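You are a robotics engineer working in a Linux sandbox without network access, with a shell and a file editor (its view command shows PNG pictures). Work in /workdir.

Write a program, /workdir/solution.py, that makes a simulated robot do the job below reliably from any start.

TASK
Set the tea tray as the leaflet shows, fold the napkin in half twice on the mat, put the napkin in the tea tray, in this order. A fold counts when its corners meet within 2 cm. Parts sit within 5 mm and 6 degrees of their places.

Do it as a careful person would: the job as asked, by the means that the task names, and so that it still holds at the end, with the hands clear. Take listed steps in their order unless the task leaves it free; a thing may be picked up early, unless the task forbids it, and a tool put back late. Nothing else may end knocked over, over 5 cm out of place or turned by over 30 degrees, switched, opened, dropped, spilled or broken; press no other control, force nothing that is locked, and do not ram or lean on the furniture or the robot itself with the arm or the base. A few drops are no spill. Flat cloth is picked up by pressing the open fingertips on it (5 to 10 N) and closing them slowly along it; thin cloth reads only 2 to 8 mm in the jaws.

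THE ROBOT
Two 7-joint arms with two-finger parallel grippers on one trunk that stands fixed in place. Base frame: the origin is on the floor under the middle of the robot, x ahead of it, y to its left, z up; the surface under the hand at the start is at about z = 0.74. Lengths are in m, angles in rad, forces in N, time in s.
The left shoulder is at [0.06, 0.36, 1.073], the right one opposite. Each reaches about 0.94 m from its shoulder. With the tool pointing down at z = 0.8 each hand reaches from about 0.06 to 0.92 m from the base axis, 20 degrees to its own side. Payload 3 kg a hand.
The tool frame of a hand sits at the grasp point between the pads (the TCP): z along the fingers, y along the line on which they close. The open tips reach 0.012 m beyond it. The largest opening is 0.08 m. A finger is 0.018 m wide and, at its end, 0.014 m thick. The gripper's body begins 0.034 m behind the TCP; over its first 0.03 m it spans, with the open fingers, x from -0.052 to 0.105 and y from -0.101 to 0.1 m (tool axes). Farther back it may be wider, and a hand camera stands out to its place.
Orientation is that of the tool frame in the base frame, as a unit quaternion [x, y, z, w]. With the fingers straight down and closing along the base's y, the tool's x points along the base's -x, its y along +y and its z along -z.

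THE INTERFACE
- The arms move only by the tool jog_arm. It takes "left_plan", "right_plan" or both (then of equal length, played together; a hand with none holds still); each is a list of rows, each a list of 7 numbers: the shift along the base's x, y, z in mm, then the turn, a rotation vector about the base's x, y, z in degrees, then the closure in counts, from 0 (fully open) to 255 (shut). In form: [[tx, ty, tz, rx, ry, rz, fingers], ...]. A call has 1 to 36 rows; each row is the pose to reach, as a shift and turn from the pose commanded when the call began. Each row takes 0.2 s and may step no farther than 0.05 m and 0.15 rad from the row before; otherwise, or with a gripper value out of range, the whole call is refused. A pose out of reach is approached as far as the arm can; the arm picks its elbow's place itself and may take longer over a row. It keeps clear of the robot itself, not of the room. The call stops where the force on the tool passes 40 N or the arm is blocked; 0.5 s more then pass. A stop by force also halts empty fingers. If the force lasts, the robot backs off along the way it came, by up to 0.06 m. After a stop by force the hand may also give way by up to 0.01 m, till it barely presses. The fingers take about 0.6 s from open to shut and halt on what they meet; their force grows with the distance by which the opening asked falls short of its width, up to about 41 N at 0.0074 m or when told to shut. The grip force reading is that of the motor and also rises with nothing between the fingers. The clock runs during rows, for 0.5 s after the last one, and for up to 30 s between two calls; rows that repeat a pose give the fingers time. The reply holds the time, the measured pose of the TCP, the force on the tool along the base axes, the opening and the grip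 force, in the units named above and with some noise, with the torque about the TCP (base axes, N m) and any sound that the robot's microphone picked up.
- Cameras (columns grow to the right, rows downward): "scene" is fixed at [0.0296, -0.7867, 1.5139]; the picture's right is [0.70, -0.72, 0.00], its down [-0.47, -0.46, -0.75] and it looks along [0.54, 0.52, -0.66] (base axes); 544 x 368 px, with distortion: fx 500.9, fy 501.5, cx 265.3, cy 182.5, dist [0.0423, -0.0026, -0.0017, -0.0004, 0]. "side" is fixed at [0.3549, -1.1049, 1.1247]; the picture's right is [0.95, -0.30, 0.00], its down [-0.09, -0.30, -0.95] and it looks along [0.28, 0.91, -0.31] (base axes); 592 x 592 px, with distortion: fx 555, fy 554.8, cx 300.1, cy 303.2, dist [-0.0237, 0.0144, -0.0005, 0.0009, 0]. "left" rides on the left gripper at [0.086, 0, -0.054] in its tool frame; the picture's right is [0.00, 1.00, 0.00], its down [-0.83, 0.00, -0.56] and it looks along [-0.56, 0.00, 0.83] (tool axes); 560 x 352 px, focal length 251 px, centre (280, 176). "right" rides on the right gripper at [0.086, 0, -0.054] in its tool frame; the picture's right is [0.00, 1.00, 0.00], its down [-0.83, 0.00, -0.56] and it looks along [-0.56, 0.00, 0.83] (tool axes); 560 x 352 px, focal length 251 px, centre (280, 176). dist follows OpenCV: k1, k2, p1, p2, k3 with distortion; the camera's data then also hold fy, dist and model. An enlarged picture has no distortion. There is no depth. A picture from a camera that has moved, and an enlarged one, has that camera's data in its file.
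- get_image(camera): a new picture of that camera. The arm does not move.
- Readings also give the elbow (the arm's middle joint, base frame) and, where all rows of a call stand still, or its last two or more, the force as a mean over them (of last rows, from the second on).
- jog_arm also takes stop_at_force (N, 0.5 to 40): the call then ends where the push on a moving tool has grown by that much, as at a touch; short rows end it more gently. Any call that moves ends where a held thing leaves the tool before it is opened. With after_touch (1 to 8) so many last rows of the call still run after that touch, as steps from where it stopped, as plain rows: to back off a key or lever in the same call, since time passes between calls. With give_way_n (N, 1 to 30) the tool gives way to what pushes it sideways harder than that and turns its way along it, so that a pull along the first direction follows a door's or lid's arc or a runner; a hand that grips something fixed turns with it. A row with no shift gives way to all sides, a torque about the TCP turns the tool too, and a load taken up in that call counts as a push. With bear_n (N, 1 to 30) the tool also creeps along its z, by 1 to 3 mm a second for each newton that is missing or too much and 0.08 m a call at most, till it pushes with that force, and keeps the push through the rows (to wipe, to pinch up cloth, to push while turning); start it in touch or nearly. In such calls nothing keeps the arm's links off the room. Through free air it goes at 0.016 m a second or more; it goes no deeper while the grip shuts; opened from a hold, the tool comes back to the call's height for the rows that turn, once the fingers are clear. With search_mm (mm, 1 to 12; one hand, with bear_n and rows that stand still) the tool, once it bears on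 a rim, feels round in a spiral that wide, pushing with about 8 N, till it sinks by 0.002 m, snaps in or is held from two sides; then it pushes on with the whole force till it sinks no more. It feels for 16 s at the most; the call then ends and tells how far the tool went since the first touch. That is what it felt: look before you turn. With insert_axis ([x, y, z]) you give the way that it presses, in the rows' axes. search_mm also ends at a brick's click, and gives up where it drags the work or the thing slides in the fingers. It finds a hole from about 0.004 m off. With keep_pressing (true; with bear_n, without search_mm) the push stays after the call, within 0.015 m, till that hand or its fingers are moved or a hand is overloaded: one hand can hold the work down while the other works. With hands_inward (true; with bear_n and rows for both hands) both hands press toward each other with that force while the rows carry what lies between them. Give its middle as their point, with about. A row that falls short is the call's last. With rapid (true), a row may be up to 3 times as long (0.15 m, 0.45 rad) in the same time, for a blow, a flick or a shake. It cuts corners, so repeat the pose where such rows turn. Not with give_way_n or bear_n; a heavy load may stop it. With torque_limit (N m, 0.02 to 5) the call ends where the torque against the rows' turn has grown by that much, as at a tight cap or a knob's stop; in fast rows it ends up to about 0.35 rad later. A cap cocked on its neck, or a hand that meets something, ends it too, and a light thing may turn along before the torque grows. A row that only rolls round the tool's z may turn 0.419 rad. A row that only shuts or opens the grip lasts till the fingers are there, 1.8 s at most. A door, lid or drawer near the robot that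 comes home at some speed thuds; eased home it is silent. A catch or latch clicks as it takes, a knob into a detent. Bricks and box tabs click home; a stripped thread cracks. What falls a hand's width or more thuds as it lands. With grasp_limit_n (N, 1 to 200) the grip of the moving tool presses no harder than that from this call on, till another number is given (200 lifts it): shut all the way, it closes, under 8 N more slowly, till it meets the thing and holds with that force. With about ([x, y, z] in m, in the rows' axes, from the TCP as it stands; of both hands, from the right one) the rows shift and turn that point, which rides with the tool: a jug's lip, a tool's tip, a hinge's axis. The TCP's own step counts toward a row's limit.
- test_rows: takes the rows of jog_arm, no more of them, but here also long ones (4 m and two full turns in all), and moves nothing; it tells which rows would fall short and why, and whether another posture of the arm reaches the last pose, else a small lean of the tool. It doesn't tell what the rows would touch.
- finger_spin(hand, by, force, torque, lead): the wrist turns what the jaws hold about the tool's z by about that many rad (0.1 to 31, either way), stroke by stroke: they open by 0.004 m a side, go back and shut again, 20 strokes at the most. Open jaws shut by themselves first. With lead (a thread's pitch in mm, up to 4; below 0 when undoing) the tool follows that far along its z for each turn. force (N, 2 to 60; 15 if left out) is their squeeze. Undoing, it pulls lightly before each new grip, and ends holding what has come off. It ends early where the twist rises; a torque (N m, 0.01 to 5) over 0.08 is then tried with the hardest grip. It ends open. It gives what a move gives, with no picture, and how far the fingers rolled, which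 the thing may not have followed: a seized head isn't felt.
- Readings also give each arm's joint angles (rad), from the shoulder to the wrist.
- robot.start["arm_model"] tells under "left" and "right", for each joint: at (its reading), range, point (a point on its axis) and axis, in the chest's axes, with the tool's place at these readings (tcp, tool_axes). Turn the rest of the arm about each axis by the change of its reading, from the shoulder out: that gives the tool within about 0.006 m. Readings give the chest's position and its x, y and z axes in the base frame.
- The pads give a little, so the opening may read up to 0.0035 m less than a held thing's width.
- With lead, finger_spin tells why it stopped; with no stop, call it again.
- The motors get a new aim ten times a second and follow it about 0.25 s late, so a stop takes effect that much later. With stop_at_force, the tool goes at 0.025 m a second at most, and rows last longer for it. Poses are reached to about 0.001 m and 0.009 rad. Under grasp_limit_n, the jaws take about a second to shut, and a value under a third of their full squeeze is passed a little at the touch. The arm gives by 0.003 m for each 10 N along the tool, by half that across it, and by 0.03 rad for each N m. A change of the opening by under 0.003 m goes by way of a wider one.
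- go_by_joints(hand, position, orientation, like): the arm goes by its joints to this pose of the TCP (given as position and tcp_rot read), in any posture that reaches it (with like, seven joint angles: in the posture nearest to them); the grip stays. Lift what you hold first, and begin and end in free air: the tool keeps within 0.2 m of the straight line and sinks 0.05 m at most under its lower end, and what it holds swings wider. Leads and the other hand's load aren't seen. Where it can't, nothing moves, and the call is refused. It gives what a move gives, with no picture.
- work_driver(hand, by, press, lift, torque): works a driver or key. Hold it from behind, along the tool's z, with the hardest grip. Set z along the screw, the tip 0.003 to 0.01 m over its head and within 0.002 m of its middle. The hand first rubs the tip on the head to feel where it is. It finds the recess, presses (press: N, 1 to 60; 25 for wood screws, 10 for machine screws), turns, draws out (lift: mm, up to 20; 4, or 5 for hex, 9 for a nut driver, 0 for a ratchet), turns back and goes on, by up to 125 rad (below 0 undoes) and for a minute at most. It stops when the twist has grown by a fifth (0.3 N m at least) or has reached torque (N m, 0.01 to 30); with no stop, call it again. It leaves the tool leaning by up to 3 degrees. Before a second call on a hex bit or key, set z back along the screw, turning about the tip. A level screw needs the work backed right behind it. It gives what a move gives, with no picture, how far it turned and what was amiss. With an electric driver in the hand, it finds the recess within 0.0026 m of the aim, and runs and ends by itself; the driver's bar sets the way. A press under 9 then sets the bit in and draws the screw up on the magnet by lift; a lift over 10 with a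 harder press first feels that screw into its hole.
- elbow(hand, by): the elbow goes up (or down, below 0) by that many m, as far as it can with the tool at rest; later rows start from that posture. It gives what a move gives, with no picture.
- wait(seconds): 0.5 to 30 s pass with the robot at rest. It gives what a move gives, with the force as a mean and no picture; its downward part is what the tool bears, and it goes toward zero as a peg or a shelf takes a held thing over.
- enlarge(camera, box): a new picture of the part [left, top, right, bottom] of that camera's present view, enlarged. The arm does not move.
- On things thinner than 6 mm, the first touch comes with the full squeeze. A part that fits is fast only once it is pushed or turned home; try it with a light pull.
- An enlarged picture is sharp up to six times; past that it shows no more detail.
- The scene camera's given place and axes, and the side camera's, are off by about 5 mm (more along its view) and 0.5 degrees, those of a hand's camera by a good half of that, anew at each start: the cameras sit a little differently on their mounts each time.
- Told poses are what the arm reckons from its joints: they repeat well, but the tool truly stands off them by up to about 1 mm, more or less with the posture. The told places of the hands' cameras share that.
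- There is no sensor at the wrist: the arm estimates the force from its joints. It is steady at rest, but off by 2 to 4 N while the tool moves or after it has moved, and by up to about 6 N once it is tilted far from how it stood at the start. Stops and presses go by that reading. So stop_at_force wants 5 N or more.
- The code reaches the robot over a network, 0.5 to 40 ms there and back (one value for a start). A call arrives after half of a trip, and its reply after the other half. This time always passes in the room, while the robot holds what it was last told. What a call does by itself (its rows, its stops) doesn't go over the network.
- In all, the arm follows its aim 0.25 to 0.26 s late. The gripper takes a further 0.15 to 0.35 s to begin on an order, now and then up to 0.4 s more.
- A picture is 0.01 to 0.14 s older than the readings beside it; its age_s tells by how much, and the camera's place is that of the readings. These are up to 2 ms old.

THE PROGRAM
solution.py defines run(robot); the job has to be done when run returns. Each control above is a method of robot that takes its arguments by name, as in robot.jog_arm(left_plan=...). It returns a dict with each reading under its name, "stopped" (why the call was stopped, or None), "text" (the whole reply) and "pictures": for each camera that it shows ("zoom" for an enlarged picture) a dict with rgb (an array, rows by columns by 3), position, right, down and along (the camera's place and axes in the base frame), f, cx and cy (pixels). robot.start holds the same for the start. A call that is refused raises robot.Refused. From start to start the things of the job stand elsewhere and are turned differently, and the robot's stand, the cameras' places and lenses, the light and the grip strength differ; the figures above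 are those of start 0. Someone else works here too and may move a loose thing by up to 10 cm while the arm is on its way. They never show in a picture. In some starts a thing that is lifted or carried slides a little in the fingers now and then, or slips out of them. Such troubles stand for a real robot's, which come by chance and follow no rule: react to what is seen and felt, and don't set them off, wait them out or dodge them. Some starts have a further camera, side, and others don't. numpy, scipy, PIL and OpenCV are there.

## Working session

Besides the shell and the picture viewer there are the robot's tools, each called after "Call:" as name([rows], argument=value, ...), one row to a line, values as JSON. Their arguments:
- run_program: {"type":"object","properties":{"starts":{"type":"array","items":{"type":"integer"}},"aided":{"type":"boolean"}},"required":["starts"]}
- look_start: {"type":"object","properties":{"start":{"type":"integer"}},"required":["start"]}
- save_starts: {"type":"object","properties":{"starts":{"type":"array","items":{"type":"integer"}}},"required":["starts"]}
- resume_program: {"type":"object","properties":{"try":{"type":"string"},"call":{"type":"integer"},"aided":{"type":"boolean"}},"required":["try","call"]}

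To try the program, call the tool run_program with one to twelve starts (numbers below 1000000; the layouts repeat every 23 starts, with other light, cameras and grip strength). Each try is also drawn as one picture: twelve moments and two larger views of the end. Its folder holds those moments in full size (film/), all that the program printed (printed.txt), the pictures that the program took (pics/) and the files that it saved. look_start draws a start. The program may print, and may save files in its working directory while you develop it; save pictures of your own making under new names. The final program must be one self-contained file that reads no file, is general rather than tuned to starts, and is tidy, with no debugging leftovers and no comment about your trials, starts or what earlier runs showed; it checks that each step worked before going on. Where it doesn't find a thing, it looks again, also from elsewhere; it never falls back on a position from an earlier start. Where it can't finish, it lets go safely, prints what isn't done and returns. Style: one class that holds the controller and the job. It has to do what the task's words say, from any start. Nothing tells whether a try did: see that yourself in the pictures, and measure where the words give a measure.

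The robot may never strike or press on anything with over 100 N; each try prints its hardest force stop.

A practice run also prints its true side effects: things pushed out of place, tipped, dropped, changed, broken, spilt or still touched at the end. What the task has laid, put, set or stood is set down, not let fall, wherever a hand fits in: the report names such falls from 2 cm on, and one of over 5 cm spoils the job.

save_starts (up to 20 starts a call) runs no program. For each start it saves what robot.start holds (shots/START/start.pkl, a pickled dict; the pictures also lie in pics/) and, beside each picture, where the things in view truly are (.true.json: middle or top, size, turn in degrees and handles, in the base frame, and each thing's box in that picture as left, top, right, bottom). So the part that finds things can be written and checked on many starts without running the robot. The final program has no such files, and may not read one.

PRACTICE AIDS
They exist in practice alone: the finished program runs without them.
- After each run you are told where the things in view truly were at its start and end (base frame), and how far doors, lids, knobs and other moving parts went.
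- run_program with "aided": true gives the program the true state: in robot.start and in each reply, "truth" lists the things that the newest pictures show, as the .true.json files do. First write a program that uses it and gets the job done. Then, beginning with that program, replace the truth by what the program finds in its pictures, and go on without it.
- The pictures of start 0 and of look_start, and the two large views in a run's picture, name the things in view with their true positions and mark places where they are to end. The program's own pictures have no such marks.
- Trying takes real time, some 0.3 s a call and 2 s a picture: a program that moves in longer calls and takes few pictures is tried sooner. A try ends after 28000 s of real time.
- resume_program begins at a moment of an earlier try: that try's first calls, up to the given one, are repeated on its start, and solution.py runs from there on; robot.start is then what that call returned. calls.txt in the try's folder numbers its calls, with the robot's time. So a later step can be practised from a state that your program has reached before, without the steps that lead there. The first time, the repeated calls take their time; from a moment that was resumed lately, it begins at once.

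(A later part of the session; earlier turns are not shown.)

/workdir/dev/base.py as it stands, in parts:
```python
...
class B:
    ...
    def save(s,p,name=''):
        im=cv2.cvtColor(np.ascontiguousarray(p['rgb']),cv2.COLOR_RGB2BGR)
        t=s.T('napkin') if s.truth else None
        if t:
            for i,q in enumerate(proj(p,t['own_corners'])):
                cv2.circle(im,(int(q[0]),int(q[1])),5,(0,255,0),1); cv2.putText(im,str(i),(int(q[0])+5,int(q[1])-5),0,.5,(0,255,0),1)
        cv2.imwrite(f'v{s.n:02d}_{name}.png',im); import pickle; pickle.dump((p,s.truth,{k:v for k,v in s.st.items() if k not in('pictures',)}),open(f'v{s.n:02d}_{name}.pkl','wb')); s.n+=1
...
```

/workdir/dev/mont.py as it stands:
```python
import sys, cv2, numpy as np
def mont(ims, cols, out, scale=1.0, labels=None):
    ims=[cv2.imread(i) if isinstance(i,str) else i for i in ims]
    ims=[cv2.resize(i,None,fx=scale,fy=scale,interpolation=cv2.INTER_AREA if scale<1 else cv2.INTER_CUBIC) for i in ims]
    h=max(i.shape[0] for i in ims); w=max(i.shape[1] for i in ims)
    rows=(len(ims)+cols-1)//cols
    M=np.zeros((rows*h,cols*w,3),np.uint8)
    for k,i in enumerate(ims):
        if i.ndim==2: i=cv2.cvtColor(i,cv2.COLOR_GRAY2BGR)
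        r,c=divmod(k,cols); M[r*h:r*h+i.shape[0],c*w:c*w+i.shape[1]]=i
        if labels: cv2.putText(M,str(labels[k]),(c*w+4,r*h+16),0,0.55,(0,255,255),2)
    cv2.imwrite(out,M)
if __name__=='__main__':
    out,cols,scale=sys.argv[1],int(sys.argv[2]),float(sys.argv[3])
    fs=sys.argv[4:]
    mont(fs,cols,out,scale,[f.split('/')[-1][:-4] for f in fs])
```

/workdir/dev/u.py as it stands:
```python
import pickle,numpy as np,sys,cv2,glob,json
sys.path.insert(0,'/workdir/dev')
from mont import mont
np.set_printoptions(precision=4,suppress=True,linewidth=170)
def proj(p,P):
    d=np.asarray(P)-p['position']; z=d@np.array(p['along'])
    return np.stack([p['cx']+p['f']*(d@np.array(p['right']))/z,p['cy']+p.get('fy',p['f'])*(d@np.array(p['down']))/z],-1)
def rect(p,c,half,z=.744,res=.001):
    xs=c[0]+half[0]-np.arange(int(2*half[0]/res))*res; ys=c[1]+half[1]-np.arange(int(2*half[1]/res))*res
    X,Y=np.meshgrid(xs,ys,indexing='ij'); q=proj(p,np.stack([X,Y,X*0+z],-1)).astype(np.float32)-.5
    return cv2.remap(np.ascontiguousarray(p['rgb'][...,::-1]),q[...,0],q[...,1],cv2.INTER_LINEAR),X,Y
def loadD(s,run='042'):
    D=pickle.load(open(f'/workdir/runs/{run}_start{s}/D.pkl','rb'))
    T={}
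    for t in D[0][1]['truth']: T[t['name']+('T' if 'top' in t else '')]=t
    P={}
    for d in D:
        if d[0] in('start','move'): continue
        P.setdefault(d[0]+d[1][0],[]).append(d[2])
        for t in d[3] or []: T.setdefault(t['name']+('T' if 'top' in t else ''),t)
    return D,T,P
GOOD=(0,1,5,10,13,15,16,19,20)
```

```bash
cd /workdir; python3 - <<'E'
import sys; sys.path.insert(0,'dev')
from u import *
def rectT(p,T,z,res=.0005,half=.16):
    a=np.radians(T['yaw']); c=np.array(T['centre'][:2]); e=np.array([np.cos(a),np.sin(a)]); n=np.array([-e[1],e[0]])
    u=np.arange(.04,.17,res); v=np.arange(-half,half,res)
    U,V=np.meshgrid(u,v,indexing='ij'); P=c+U[...,None]*e+V[...,None]*n
    q=proj(p,np.dstack([P,U*0+z])).astype(np.float32)-.5
    return cv2.remap(np.ascontiguousarray(p['rgb'][...,::-1]),q[...,0],q[...,1],cv2.INTER_CUBIC)
ims=[]
for s in (0,1,13):
    D,T,P=loadD(s)
    h='l' if T['tea tray']['centre'][1]>0 else 'r'
    for p in (P['t1'+h][0],P['t2'+h][0],P['t2'+h][2]):
        im=rectT(p,T['tea tray'],.762); im=np.clip(im*1.5,0,255).astype(np.uint8)
        for v in np.arange(-.15,.151,.01): c=int((v+.16)/.0005); cv2.line(im,(c,0),(c,12 if round(v*100)%5==0 else 5),(0,255,255),1)
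        for u in np.arange(.04,.17,.01): c=int((u-.04)/.0005); cv2.line(im,(0,c),(12 if round(u*100)%5==0 else 5,c),(0,255,255),1)
        ims.append(im)
mont(ims,3,'dev/a.png',1)
E
```

```text
(no output)
```

View /workdir/dev/a.png

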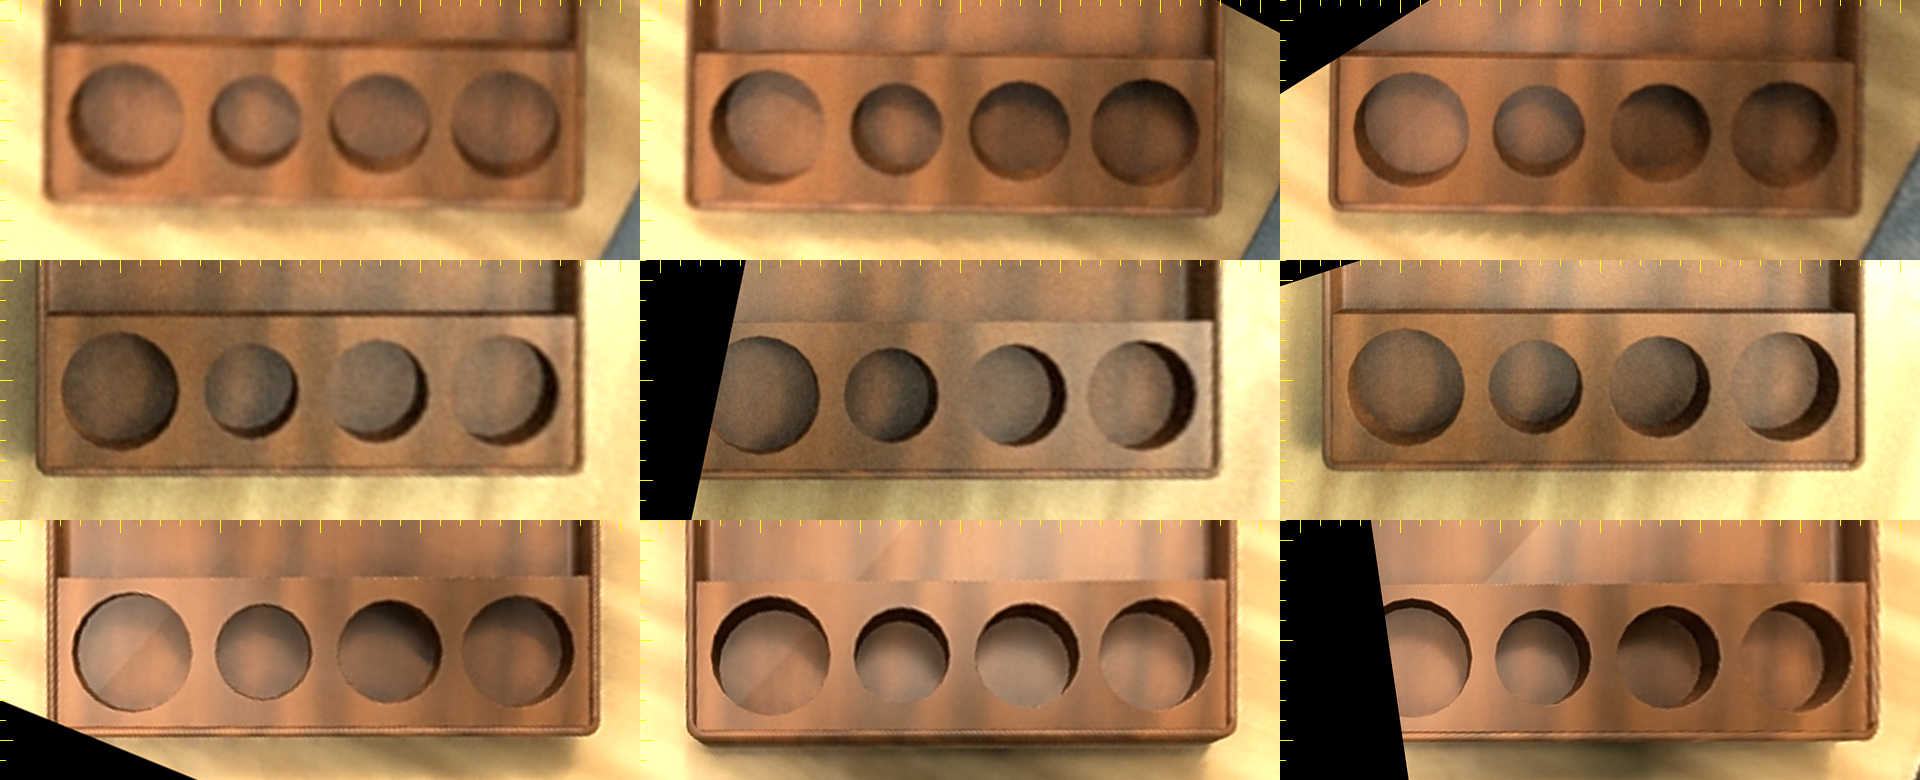

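```bash
cd /workdir; cat > dev/cal.py <<'E'
import sys; sys.path.insert(0,'/workdir/dev')
from u import *
from scipy.optimize import least_squares
from scipy.spatial.transform import Rotation
from scipy.ndimage import gaussian_filter1d
def cam(p,m):
    R=np.array([p['right'],p['down'],p['along']],float).T
    return np.array(p['position'])+R@m[:3],R@Rotation.from_rotvec(m[3:]).as_matrix()
def pix(p,m,P):
    c,R=cam(p,m); d=(P-c)@R; return d[...,:2]/np.maximum(d[...,2:],1e-3)*p['f']+[p['cx'],p['cy']]
def ground(p,m,q,z):
    c,R=cam(p,m); r=np.concatenate([(q-[p['cx'],p['cy']])/p['f'],np.ones(q.shape[:-1]+(1,))],-1)@R.T
    return c+r*((z-c[2])/r[...,2])[...,None]
def samp(img,q,border=np.nan):
    q=(q-.5).astype(np.float32); return cv2.remap(img,q[...,0],q[...,1],cv2.INTER_LINEAR,borderValue=(border,)*4)
def outline(r,n=40):
    c,a,h=r[:2],r[2],r[3:5]; E=np.array([[np.cos(a),np.sin(a)],[-np.sin(a),np.cos(a)]]); t=np.linspace(-.94,.94,n)
    P=[];N=[]
    for i in(0,1):
        for s in(1,-1): P.append(c+s*h[i]*E[i]+t[:,None]*h[1-i]*E[1-i]); N.append(np.tile(s*E[i],(n,1)))
    return np.concatenate(P),np.concatenate(N)
def calib(views,r0,verbose=False,freez=False):
    x=np.r_[r0,np.zeros(12),0]
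    for reach in(.015,.007):
        P,N=outline(x[:5]); obs=[]
        for k,p in views:
            m=x[5+6*k:11+6*k]; z=np.where(((cam(p,m)[0][:2]-P)*N).sum(1)>0,.740,.743)
            o=np.linspace(-reach,reach,61); Q=np.dstack([P[:,None]+o[:,None]*N[:,None],np.tile(z[:,None],61)])
            rgb=samp(p['rgb'].astype(np.float32),pix(p,m,Q)); 
            v=rgb[...,0]-rgb[...,2]; tot=rgb.sum(-1)
            inn,out=v[:,:8].mean(1),v[:,-8:].mean(1)
            ok=(inn/tot[:,:8].mean(1)<-.02)&(out/tot[:,-8:].mean(1)>.1)&(rgb[:,-8:,1].mean(1)>.7*rgb[:,-8:,0].mean(1))
            f=np.clip((v-inn[:,None])/(out-inn)[:,None],0,1)
            g=gaussian_filter1d(np.nan_to_num(f),3,axis=1,order=1,mode='nearest'); g=np.maximum(g-.5*g.max(1,keepdims=True),0)+1e-12
            off=(g*o).sum(1)/g.sum(1)
            obs.append((k,p,ok,pix(p,m,np.c_[P+off[:,None]*N,z])[ok],z[ok]))
        def res(x):
            P,N=outline(x[:5]); R=[]
            for k,p,ok,q,z in obs:
                G=ground(p,x[5+6*k:11+6*k],q,z+x[17]); d=np.linalg.norm(G-p['position'],axis=1)
                R.append(((G[:,:2]-P[ok])*N[ok]).sum(1)/(d*.002))
            return np.concatenate(R+[x[5:17]/np.tile([.003]*3+[.005]*3,2),x[17:]/(.01 if freez else 1e-5)])
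        f=least_squares(res,x,loss='soft_l1',x_scale=.001); x=f.x
    if verbose: print([int(o[2].sum()) for o in obs],np.std(f.fun).round(2),x[:5],x[17])
    return x
if __name__=='__main__':
  for s in GOOD:
    D,T,P=loadD(s); m=T['matT']['top']
    r0=np.array([m[0],m[1],0,.185,.25])
    print(s,m)
    for names in(('s1','s2','c1','c2','t1'),('s1','c1','c2'),('s1','c1')):
        x=calib([(k,P[n+h][0]) for n in names for k,h in enumerate('lr')],r0,True,freez=len(names)==5); print('    ',np.round(x[5:17]*1000,1))
E
time python3 dev/cal.py
```

```text
0 [0.57, 0.045, 0.743]
[85, 55, 117, 64, 57, 72, 99, 73, 43, 32] 0.26 [ 0.5704  0.0442 -0.0029  0.1842  0.2493] -0.0011959421154378509
     [ 2.2 -0.8  2.   1.   0.2  2.7  2.3 -0.6 -7.8 -1.3 -0.4 -1.4]
[92, 55, 65, 74, 112, 77] 0.26 [ 0.5703  0.0443 -0.0032  0.1841  0.2494] -2.444827550533464e-07
     [ 2.2 -1.2  0.9 -0.8 -0.1  3.1  2.4  0.2 -8.6 -0.7 -0.7 -1.3]
[95, 56, 64, 73] 0.2 [ 0.5694  0.0441 -0.0009  0.1831  0.2484] 3.7983308569469795e-09
     [ 1.1 -1.9  2.8  0.5  0.3  0.7  1.1 -0.1 -6.2 -0.7  3.4 -1.4]
1 [0.73, -0.045, 0.743]
[105, 135, 104, 116, 118, 117, 79, 92, 55, 75] 0.31 [ 0.7289 -0.0456 -0.0013  0.1835  0.2486] 0.0007796645881702816
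     [ 1.   4.4 -1.5 -1.  -1.7  2.3  1.   2.8  2.4 -3.4 -2.3  2.6]
[100, 119, 116, 99, 79, 92] 0.31 [ 0.7291 -0.0456 -0.0014  0.1837  0.2486] 2.2935691608799957e-07
     [ 0.9  3.6 -1.1 -2.  -1.6  2.4  1.1  3.   3.1 -2.1 -2.5  2.2]
[97, 119, 112, 100] 0.19 [ 0.7293 -0.0462 -0.0008  0.1837  0.2491] -1.8224858899190507e-08
     [ 1.6  3.8 -1.  -1.2 -2.6  0.9  0.5  2.6  2.8 -2.6 -2.6  3. ]
5 [0.73, -0.045, 0.743]
[30, 50, 50, 83, 68, 52, 56, 71, 27, 53] 0.37 [ 0.7309 -0.0449  0.0015  0.1848  0.2499] -0.0021082598298140924
     [ 3.6  1.6 -0.9  0.9  3.4 -0.3  2.   0.9 -1.1  1.6 -0.7 -1.1]
[23, 49, 71, 54, 59, 78] 0.28 [ 0.7308 -0.0447  0.0032  0.1845  0.2499] -1.6832793295632343e-07
     [ 2.9  3.2 -2.3  2.6  5.  -1.8  2.1 -1.  -3.2 -3.5 -0.7 -2.3]
[24, 49, 75, 61] 0.18 [ 0.7292 -0.0442  0.0013  0.1829  0.2489] 1.5057670836931965e-09
     [ 2.1  0.3 -0.3 -2.5  4.9 -0.7  2.  -1.2 -0.  -1.6  1.8  0.5]
10 [0.67, 0.045, 0.743]
[118, 59, 138, 90, 94, 91, 126, 97, 54, 45] 0.44 [0.67   0.0448 0.0003 0.1837 0.2484] 0.001294021887171749
     [-2.5  1.1 -4.5  0.9  0.9  0.4  1.2  3.5 -5.   6.7 -2.3  2.2]
[106, 64, 82, 89, 123, 95] 0.41 [0.6701 0.0451 0.0012 0.1834 0.2483] -4.624595416798535e-08
     [-3.1  0.8 -2.8  1.5  1.8  0.   0.1  0.3 -3.2  1.5 -0.3  1.7]
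[106, 66, 73, 91] 0.25 [0.6692 0.0453 0.0011 0.1821 0.2474] -4.998201588634294e-09
     [-2.6  0.5  0.6  1.3 -0.6  0.7  0.6  0.4 -0.2  2.7  0.9  2.6]
13 [0.78, -0.145, 0.743]
[19, 63, 24, 93, 67, 70, 54, 95, 21, 67] 0.31 [ 0.7789 -0.1446  0.001   0.1835  0.2485] 0.00020694258359962037
     [ 0.3 -1.3 -2.5  0.9 -0.3  1.4 -1.   1.9 -2.1  0.2 -0.3  3.8]
[18, 69, 66, 69, 54, 95] 0.26 [ 0.779  -0.1442  0.0024  0.1835  0.2482] 2.25999211613911e-08
     [ 1.1 -1.1 -2.9  0.9 -1.9 -0.3 -1.3  1.4 -1.3 -0.6 -0.1  2.5]
[13, 72, 66, 67] 0.14 [ 0.7769 -0.1427  0.0019  0.1826  0.2473] -8.628444086475845e-10
     [-0.6 -1.8 -0.9  2.9 -0.8 -0.7  0.2 -0.1 -0.3 -1.   0.4  2.6]
15 [0.57, 0.045, 0.743]
[0, 0, 0, 0, 0, 0, 0, 0, 0, 0] 0.0 [0.57  0.045 0.    0.185 0.25 ] 0.0
     [0. 0. 0. 0. 0. 0. 0. 0. 0. 0. 0. 0.]
[0, 0, 0, 0, 0, 0] 0.0 [0.57  0.045 0.    0.185 0.25 ] 0.0
     [0. 0. 0. 0. 0. 0. 0. 0. 0. 0. 0. 0.]
[0, 0, 0, 0] 0.0 [0.57  0.045 0.    0.185 0.25 ] 0.0
     [0. 0. 0. 0. 0. 0. 0. 0. 0. 0. 0. 0.]
16 [0.73, -0.045, 0.743]
[74, 76, 77, 103, 109, 69, 73, 86, 50, 68] 0.45 [ 0.7293 -0.0456 -0.002   0.1839  0.2487] -0.0014626860716870486
     [ 2.4  1.   2.   5.2 -5.7 -3.8  0.3 -2.2 -1.7  2.4  2.8  4.8]
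[78, 87, 112, 82, 76, 91] 0.43 [ 0.7293 -0.0454 -0.0033  0.1839  0.2489] 5.46498986287908e-08
     [ 1.4 -0.6  0.7  0.8 -4.2 -2.5  0.  -1.7 -3.6  2.2  2.7  6.7]
[79, 90, 115, 77] 0.22 [ 0.7289 -0.0468 -0.0047  0.1831  0.2486] 1.2692072692007088e-08
     [ 1.8  0.3  2.7  1.5 -6.5 -1.8 -0.4 -2.3 -1.8  2.2  2.9  9.3]
19 [0.73, -0.195, 0.743]
[24, 55, 30, 91, 77, 63, 59, 92, 30, 60] 0.24 [ 0.7298 -0.1944 -0.001   0.1838  0.2486] 0.001018327470630491
     [ 1.  -1.   2.9 -3.1 -0.6  4.3  1.6  1.1  0.6  1.4 -1.4 -0.9]
[31, 54, 77, 52, 60, 92] 0.21 [ 0.7299 -0.1944 -0.0011  0.1838  0.2486] 7.864573723728126e-08
     [ 0.6 -2.2  3.8 -4.4  0.4  5.5  1.3  0.7  1.4  1.4 -0.8 -1.4]
[30, 53, 77, 52] 0.19 [ 0.7304 -0.1942  0.001   0.1839  0.2489] 3.587632203439761e-08
     [ 0.7 -2.1  3.5 -2.9  1.   2.9  0.4  1.1  1.4  1.   0.6 -2.8]
20 [0.73, -0.195, 0.743]
[65, 92, 47, 100, 106, 66, 71, 113, 41, 52] 0.41 [ 0.7299 -0.1952 -0.0009  0.184   0.249 ] -0.001088816559183012
     [ 1.9  3.9  4.3  1.2 -0.1 -0.9 -3.8 -0.8  5.9  6.6 -2.2 -0.3]
[64, 110, 111, 78, 71, 113] 0.38 [ 0.73   -0.1952 -0.0018  0.1842  0.2491] -1.5081825315074927e-07
     [ 1.5  1.8  3.9 -4.   0.6  0.4 -3.9 -1.7  4.3  3.9 -2.3  0.9]
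[63, 108, 114, 88] 0.22 [ 0.7303 -0.1959 -0.0017  0.1842  0.2492] 3.93537154122252e-08
     [ 0.5  2.4  4.  -3.8  2.1  0.5 -3.8 -1.2  4.6  4.1 -3.3 -0.6]
real	0m3.642s
user	0m5.798s
sys	0m0.198s
```

```bash
cd /workdir; ls shots/0 shots/0/pics; python3 - <<'E'
import sys; sys.path.insert(0,'dev')
from cal import *
Z=np.zeros(6)
def col(p,P,r=.01):
    g=np.linspace(-r,r,7); Q=np.array(P)+np.dstack([*np.meshgrid(g,g),np.zeros((7,7))])
    return np.nanmedian(samp(p['rgb'].astype(np.float32),pix(p,Z,Q)).reshape(-1,3),0)
import warnings; warnings.simplefilter('ignore')
for s in GOOD:
    D,T,P=loadD(s); m=np.array(T['matT']['top']); sg=np.sign(T['tea caddy']['centre'][1])
    for h in 'lr':
        p=P['s1'+h][0]; side=1 if h=='l' else -1
        w=col(p,m+[-.205,side*.2,0],.008); 
        o=f"{s:2d}{h} wood {w.astype(int)} "
        f=lambda c:' '.join(f'{v:.2f}' for v in c/w)
        o+=' mat '+f(col(p,m+[-.13,side*.2,0],.02))
        if side==sg:
            for n in('tea caddy','sugar tin','milk powder tin'): o+=' |'+n[:3]+' '+f(col(p,[*T[n]['centre'][:2],T[n]['foot_top_z'][1]]))
        else: o+=' |tray '+f(col(p,T['tea tray']['centre'],.05))
        print(o)
E
```

```text
shots/0:
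pics
start.pkl

shots/0/pics:
000_left.json
000_left.png
000_left.true.json
000_right.json
000_right.png
000_right.true.json
000_scene.json
000_scene.png
000_scene.true.json
000_side.json
000_side.png
000_side.true.json
 0l wood [134 112  74]  mat 0.38 0.52 0.79 |tea 0.24 0.60 0.53 |sug 1.08 1.00 0.23 |mil 1.06 1.19 1.50
 0r wood [120  95  60]  mat 0.45 0.65 1.04 |tray 1.05 0.87 0.90
 1l wood [176 151  99]  mat 0.47 0.65 1.00 |tray 0.73 0.65 0.72
 1r wood [188 169 120]  mat 0.41 0.54 0.79 |tea 0.22 0.54 0.47 |sug 0.96 0.89 0.23 |mil 1.05 1.18 1.43
 5l wood [186 156  98]  mat 0.48 0.67 1.01 |tray 0.81 0.77 0.89
 5r wood [208 179 122]  mat 0.42 0.55 0.79 |tea 0.26 0.59 0.52 |sug 1.01 0.94 0.28 |mil 0.96 1.07 1.29
10l wood [178 155 104]  mat 0.39 0.54 0.81 |tea 0.24 0.60 0.54 |sug 1.08 1.01 0.25 |mil 1.03 1.16 1.46
10r wood [162 134  87]  mat 0.44 0.61 0.95 |tray 0.80 0.69 0.74
13l wood [185 147  93]  mat 0.51 0.69 1.08 |tray 0.83 0.82 1.00
13r wood [207 175 121]  mat 0.45 0.59 0.86 |tea 0.27 0.61 0.55 |sug 1.02 0.95 0.25 |mil 1.04 1.17 1.45
15l wood [217 172 108]  mat 0.41 0.55 0.81 |tea 0.27 0.63 0.57 |sug 0.98 0.90 0.22 |mil 1.06 1.19 1.49
15r wood [142 106  62]  mat 0.48 0.66 1.06 |tray 0.91 0.76 0.78
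16l wood [193 162 105]  mat 0.48 0.66 1.02 |tray 0.78 0.72 0.83
16r wood [173 150 102]  mat 0.42 0.55 0.81 |tea 0.25 0.58 0.52 |sug 1.03 0.95 0.24 |mil 1.09 1.23 1.52
19l wood [138 112  67]  mat 0.50 0.68 1.11 |tray 0.70 0.63 0.73
19r wood [169 143  92]  mat 0.42 0.56 0.83 |tea 0.22 0.57 0.52 |sug 1.08 1.00 0.25 |mil 1.06 1.19 1.52
20l wood [179 154  98]  mat 0.52 0.71 1.11 |tray 0.72 0.63 0.68
20r wood [204 176 121]  mat 0.44 0.58 0.86 |tea 0.25 0.60 0.54 |sug 1.04 0.97 0.27 |mil 1.09 1.23 1.53
```

```bash
cd /workdir; python3 - <<'E'
import sys; sys.path.insert(0,'dev')
from cal import *
def chroma(rgb):
    L=np.log(cv2.GaussianBlur(rgb.astype(np.float32),(0,0),1)+4); return np.dstack([L[...,0]-L[...,1],L[...,2]-L[...,1],L[...,1]])
def wood(p):
    c=chroma(p['rgb']).reshape(-1,3); c=c[(c[:,1]<-.22)&(c[:,1]>-.7)&(c[:,0]>0)&(c[:,0]<.33)]
    c=c[c[:,2]>np.percentile(c[:,2],40)]
    return np.median(c,0)
ims=[]
for s in GOOD:
    D,T,P=loadD(s)
    for h in 'lr':
        if s in(0,15,13): print(s,h,' '.join(str(np.round(wood(P[n+h][0]),2)) for n in('s1','s2','c1','c2','t1','t2')))
    if s in (0,15,13,20):
      for h in 'lr':
        p=P['s1'+h][0]; c=chroma(p['rgb'])-wood(p)
        ims.append(cv2.cvtColor(p['rgb'],cv2.COLOR_RGB2BGR))
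        for k in(0,1): ims.append(cv2.applyColorMap(np.clip(128+c[...,k]*200,0,255).astype(np.uint8),cv2.COLORMAP_TURBO))
mont(ims[:18],6,'dev/a.png',.58)
E
```

```text
0 l [ 0.2  -0.42  4.68] [ 0.2  -0.42  4.62] [ 0.19 -0.41  4.7 ] [ 0.2  -0.41  4.68] [ 0.2  -0.42  4.67] [ 0.2  -0.42  4.68]
0 r [ 0.2  -0.39  5.03] [ 0.2  -0.4   5.05] [ 0.21 -0.41  4.88] [ 0.2  -0.39  4.92] [ 0.2  -0.39  5.11] [ 0.2  -0.4   5.12]
13 l [ 0.19 -0.36  5.11] [ 0.2  -0.37  5.14] [ 0.2  -0.37  5.02] [ 0.2  -0.39  5.14] [ 0.2  -0.38  5.1 ] [ 0.2  -0.38  5.04]
13 r [ 0.17 -0.37  5.1 ] [ 0.17 -0.38  5.1 ] [ 0.17 -0.38  5.12] [ 0.18 -0.41  4.96] [ 0.17 -0.36  5.11] [ 0.17 -0.36  5.  ]
15 l [ 0.25 -0.47  5.07] [ 0.25 -0.48  4.9 ] [ 0.24 -0.44  4.86] [ 0.25 -0.48  4.92] [ 0.25 -0.48  4.96] [ 0.25 -0.48  4.95]
15 r [ 0.25 -0.47  4.97] [ 0.25 -0.44  4.81] [ 0.26 -0.47  4.95] [ 0.26 -0.46  5.04] [ 0.26 -0.47  5.07] [ 0.26 -0.48  4.96]
```

View /workdir/dev/a.png

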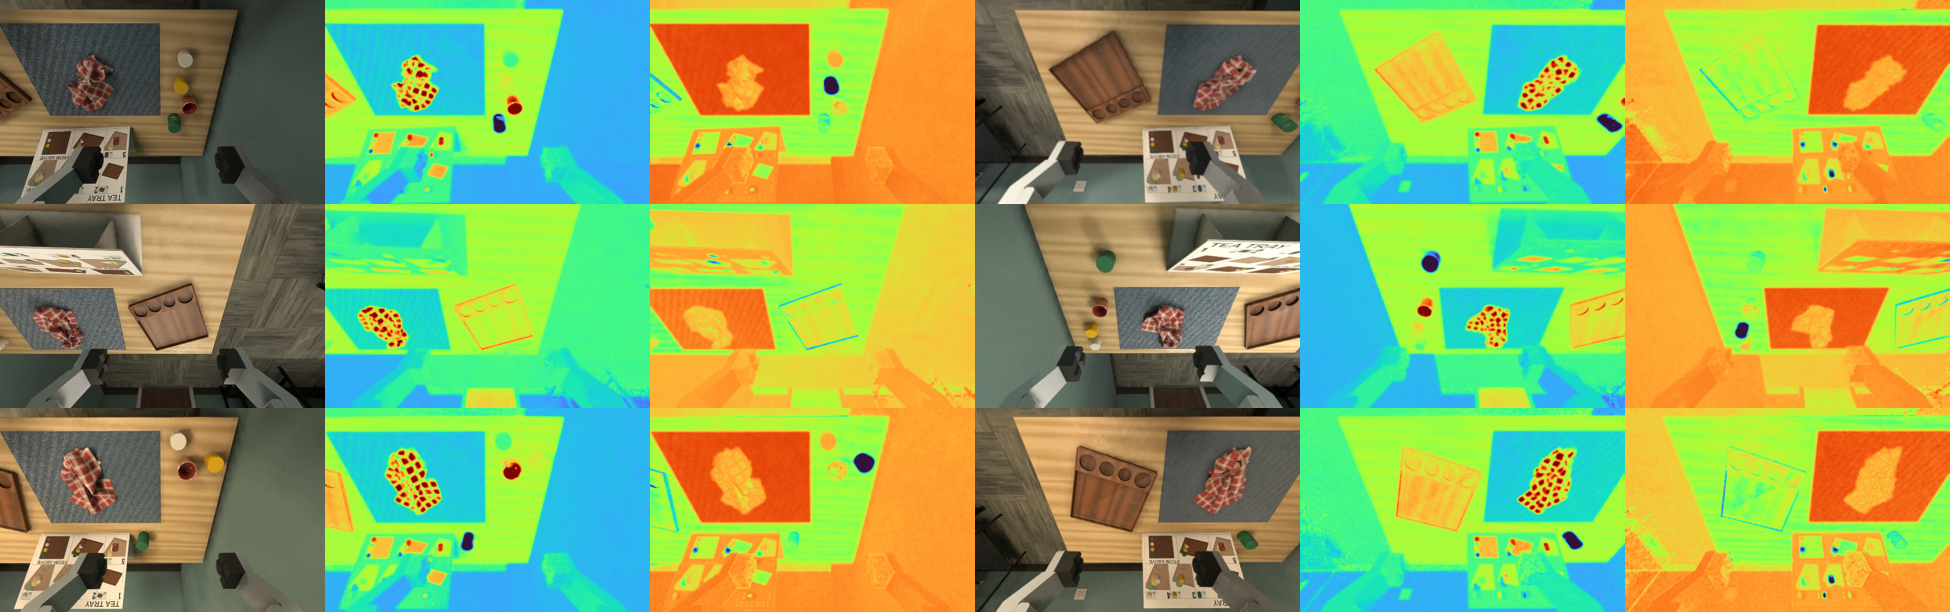

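```bash
cd /workdir; python3 - <<'E'
import re
s=open('dev/cal.py').read()
s=s.replace("""            rgb=samp(p['rgb'].astype(np.float32),pix(p,m,Q)); 
            v=rgb[...,0]-rgb[...,2]; tot=rgb.sum(-1)
            inn,out=v[:,:8].mean(1),v[:,-8:].mean(1)
            ok=(inn/tot[:,:8].mean(1)<-.02)&(out/tot[:,-8:].mean(1)>.1)&(rgb[:,-8:,1].mean(1)>.7*rgb[:,-8:,0].mean(1))
""","""            rgb=samp(p['rgb'].astype(np.float32),pix(p,m,Q)); ch=samp(chroma(p['rgb'])-wood(p),pix(p,m,Q))
            v=(rgb[...,0]/255)**2.2
            inn,out=v[:,:8].mean(1),v[:,-8:].mean(1)
            ok=(np.linalg.norm(ch[:,:8,:2].mean(1)-[-.3,.42],axis=1)<.13)&(np.linalg.norm(ch[:,-8:,:2].mean(1),axis=1)<.1)
""").replace("def outline","""def chroma(rgb):
    L=np.log(cv2.GaussianBlur(rgb.astype(np.float32),(0,0),1)+4); return np.dstack([L[...,0]-L[...,1],L[...,2]-L[...,1],L[...,1]])
def wood(p):
    c=chroma(p['rgb']).reshape(-1,3); c=c[(c[:,1]<-.22)&(c[:,1]>-.7)&(c[:,0]>0)&(c[:,0]<.33)]
    c=c[c[:,2]>np.percentile(c[:,2],40)]
    return np.median(c,0)
def outline""").replace("for names in(('s1','s2','c1','c2','t1'),('s1','c1','c2'),('s1','c1')):","for names in(('s1','s2','c1','c2'),):").replace("print('    ',np.round(x[5:17]*1000,1))","print('    ',np.round(x[5:17]*1000,1)); np.save(f'/workdir/dev/m{s}.npy',x)")
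open('dev/cal.py','w').write(s)
E
python3 dev/cal.py 2>/dev/null; python3 - <<'E'
import sys; sys.path.insert(0,'dev')
from cal import *
def rectT(p,m,T,z,res=.0005,half=.16):
    a=np.radians(T['yaw']); c=np.array(T['centre'][:2]); e=np.array([np.cos(a),np.sin(a)]); n=np.array([-e[1],e[0]])
    u=np.arange(.04,.17,res); v=np.arange(-half,half,res)
    U,V=np.meshgrid(u,v,indexing='ij'); P=c+U[...,None]*e+V[...,None]*n
    return samp(p['rgb'].astype(np.float32),pix(p,m,np.dstack([P,U*0+z])))
out=[]
for z in(.754,.757,.760,.762):
  G=[]
  for s in GOOD:
    D,T,P=loadD(s); x=np.load(f'dev/m{s}.npy')
    k=0 if T['tea tray']['centre'][1]>0 else 1; h='lr'[k]
    for p in P['t1'+h]+P['t2'+h]:
        L=np.log(rectT(p,x[5+6*k:11+6*k],T['tea tray'],z)[...,1]+4); L=cv2.GaussianBlur(L,(0,0),1); G.append(np.hypot(*np.gradient(L)))
  im=cv2.cvtColor(np.clip(np.nanmean(np.minimum(G,.06),0)*5000,0,255).astype(np.uint8),cv2.COLOR_GRAY2BGR)
  for v in np.arange(-.15,.151,.01): c=int(round((v+.16)/.0005)); cv2.line(im,(c,0),(c,12 if round(v*100)%5==0 else 5),(0,255,255),1)
  for u in np.arange(.04,.17,.01): c=int(round((u-.04)/.0005)); cv2.line(im,(0,c),(12 if round(u*100)%5==0 else 5,c),(0,255,255),1)
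  out.append(im)
mont(out,2,'dev/a.png',1.4,[.754,.757,.76,.762])
E
```

```text
0 [0.57, 0.045, 0.743]
[150, 74, 147, 102, 80, 120, 128, 111] 0.31 [ 0.5704  0.0443 -0.0034  0.1848  0.25  ] -3.537572288201131e-07
     [ 2.   0.   0.6  2.1  0.3  3.5  2.1 -0.4 -8.7 -1.7  0.2 -1.2]
1 [0.73, -0.045, 0.743]
[26, 67, 90, 115, 114, 77, 78, 92] 0.37 [ 0.7288 -0.046  -0.0016  0.1844  0.2493] 2.2620899877093443e-07
     [ 1.   4.7 -1.6 -0.2 -1.8  2.4  1.2  3.7  2.9 -1.2 -2.4  2.3]
5 [0.73, -0.045, 0.743]
[8, 91, 45, 112, 94, 70, 73, 93] 0.38 [ 0.7306 -0.0446  0.0029  0.1851  0.2506] -6.438271761101749e-07
     [ 1.8  2.2 -2.9  1.   6.8 -1.2  1.9 -0.5 -3.7 -2.6 -0.5 -1.7]
10 [0.67, 0.045, 0.743]
[109, 89, 133, 94, 91, 112, 126, 111] 0.46 [0.6699 0.0452 0.001  0.1842 0.2489] 7.053447463736638e-07
     [-3.1  1.6 -3.3  2.8  1.8 -0.6  1.   1.5 -3.7  3.8 -1.7  1.5]
13 [0.78, -0.145, 0.743]
[33, 65, 41, 96, 101, 74, 69, 97] 0.35 [ 0.7789 -0.1445  0.0013  0.1844  0.2491] -1.692327196844124e-07
     [-0.8 -0.5 -3.3  2.6  1.5  1.3 -1.   2.  -2.  -0.1 -0.2  3. ]
15 [0.57, 0.045, 0.743]
[105, 72, 147, 91, 73, 117, 130, 99] 0.43 [0.5699 0.045  0.0018 0.1847 0.2498] -1.112439458551076e-06
     [-0.1  0.6 -1.1  0.1  3.  -1.3  0.   0.5 -1.6 -1.9  0.8 -0.7]
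16 [0.73, -0.045, 0.743]
[36, 94, 74, 120, 114, 92, 77, 93] 0.57 [ 0.7289 -0.046  -0.0028  0.1842  0.2494] -4.385199187972107e-07
     [ 2.6  0.2  1.1  2.  -6.5 -3.3  1.2 -1.7 -3.4  2.4  1.7  5.2]
19 [0.73, -0.195, 0.743]
[33, 112, 47, 105, 120, 81, 73, 114] 0.35 [ 0.7298 -0.1945 -0.0009  0.1845  0.249 ] 4.4629452770824064e-07
     [ 0.4 -1.4  2.8 -3.4  0.5  4.5  1.5  2.1  1.7  3.8 -1.2 -0.9]
20 [0.73, -0.195, 0.743]
[31, 70, 45, 101, 109, 67, 72, 114] 0.49 [ 0.7297 -0.1955 -0.0016  0.1846  0.2495] -2.820621900067711e-07
     [ 2.4  3.5  3.7 -1.  -1.4 -0.2 -2.7 -1.   4.9  5.2 -4.  -0.5]
```

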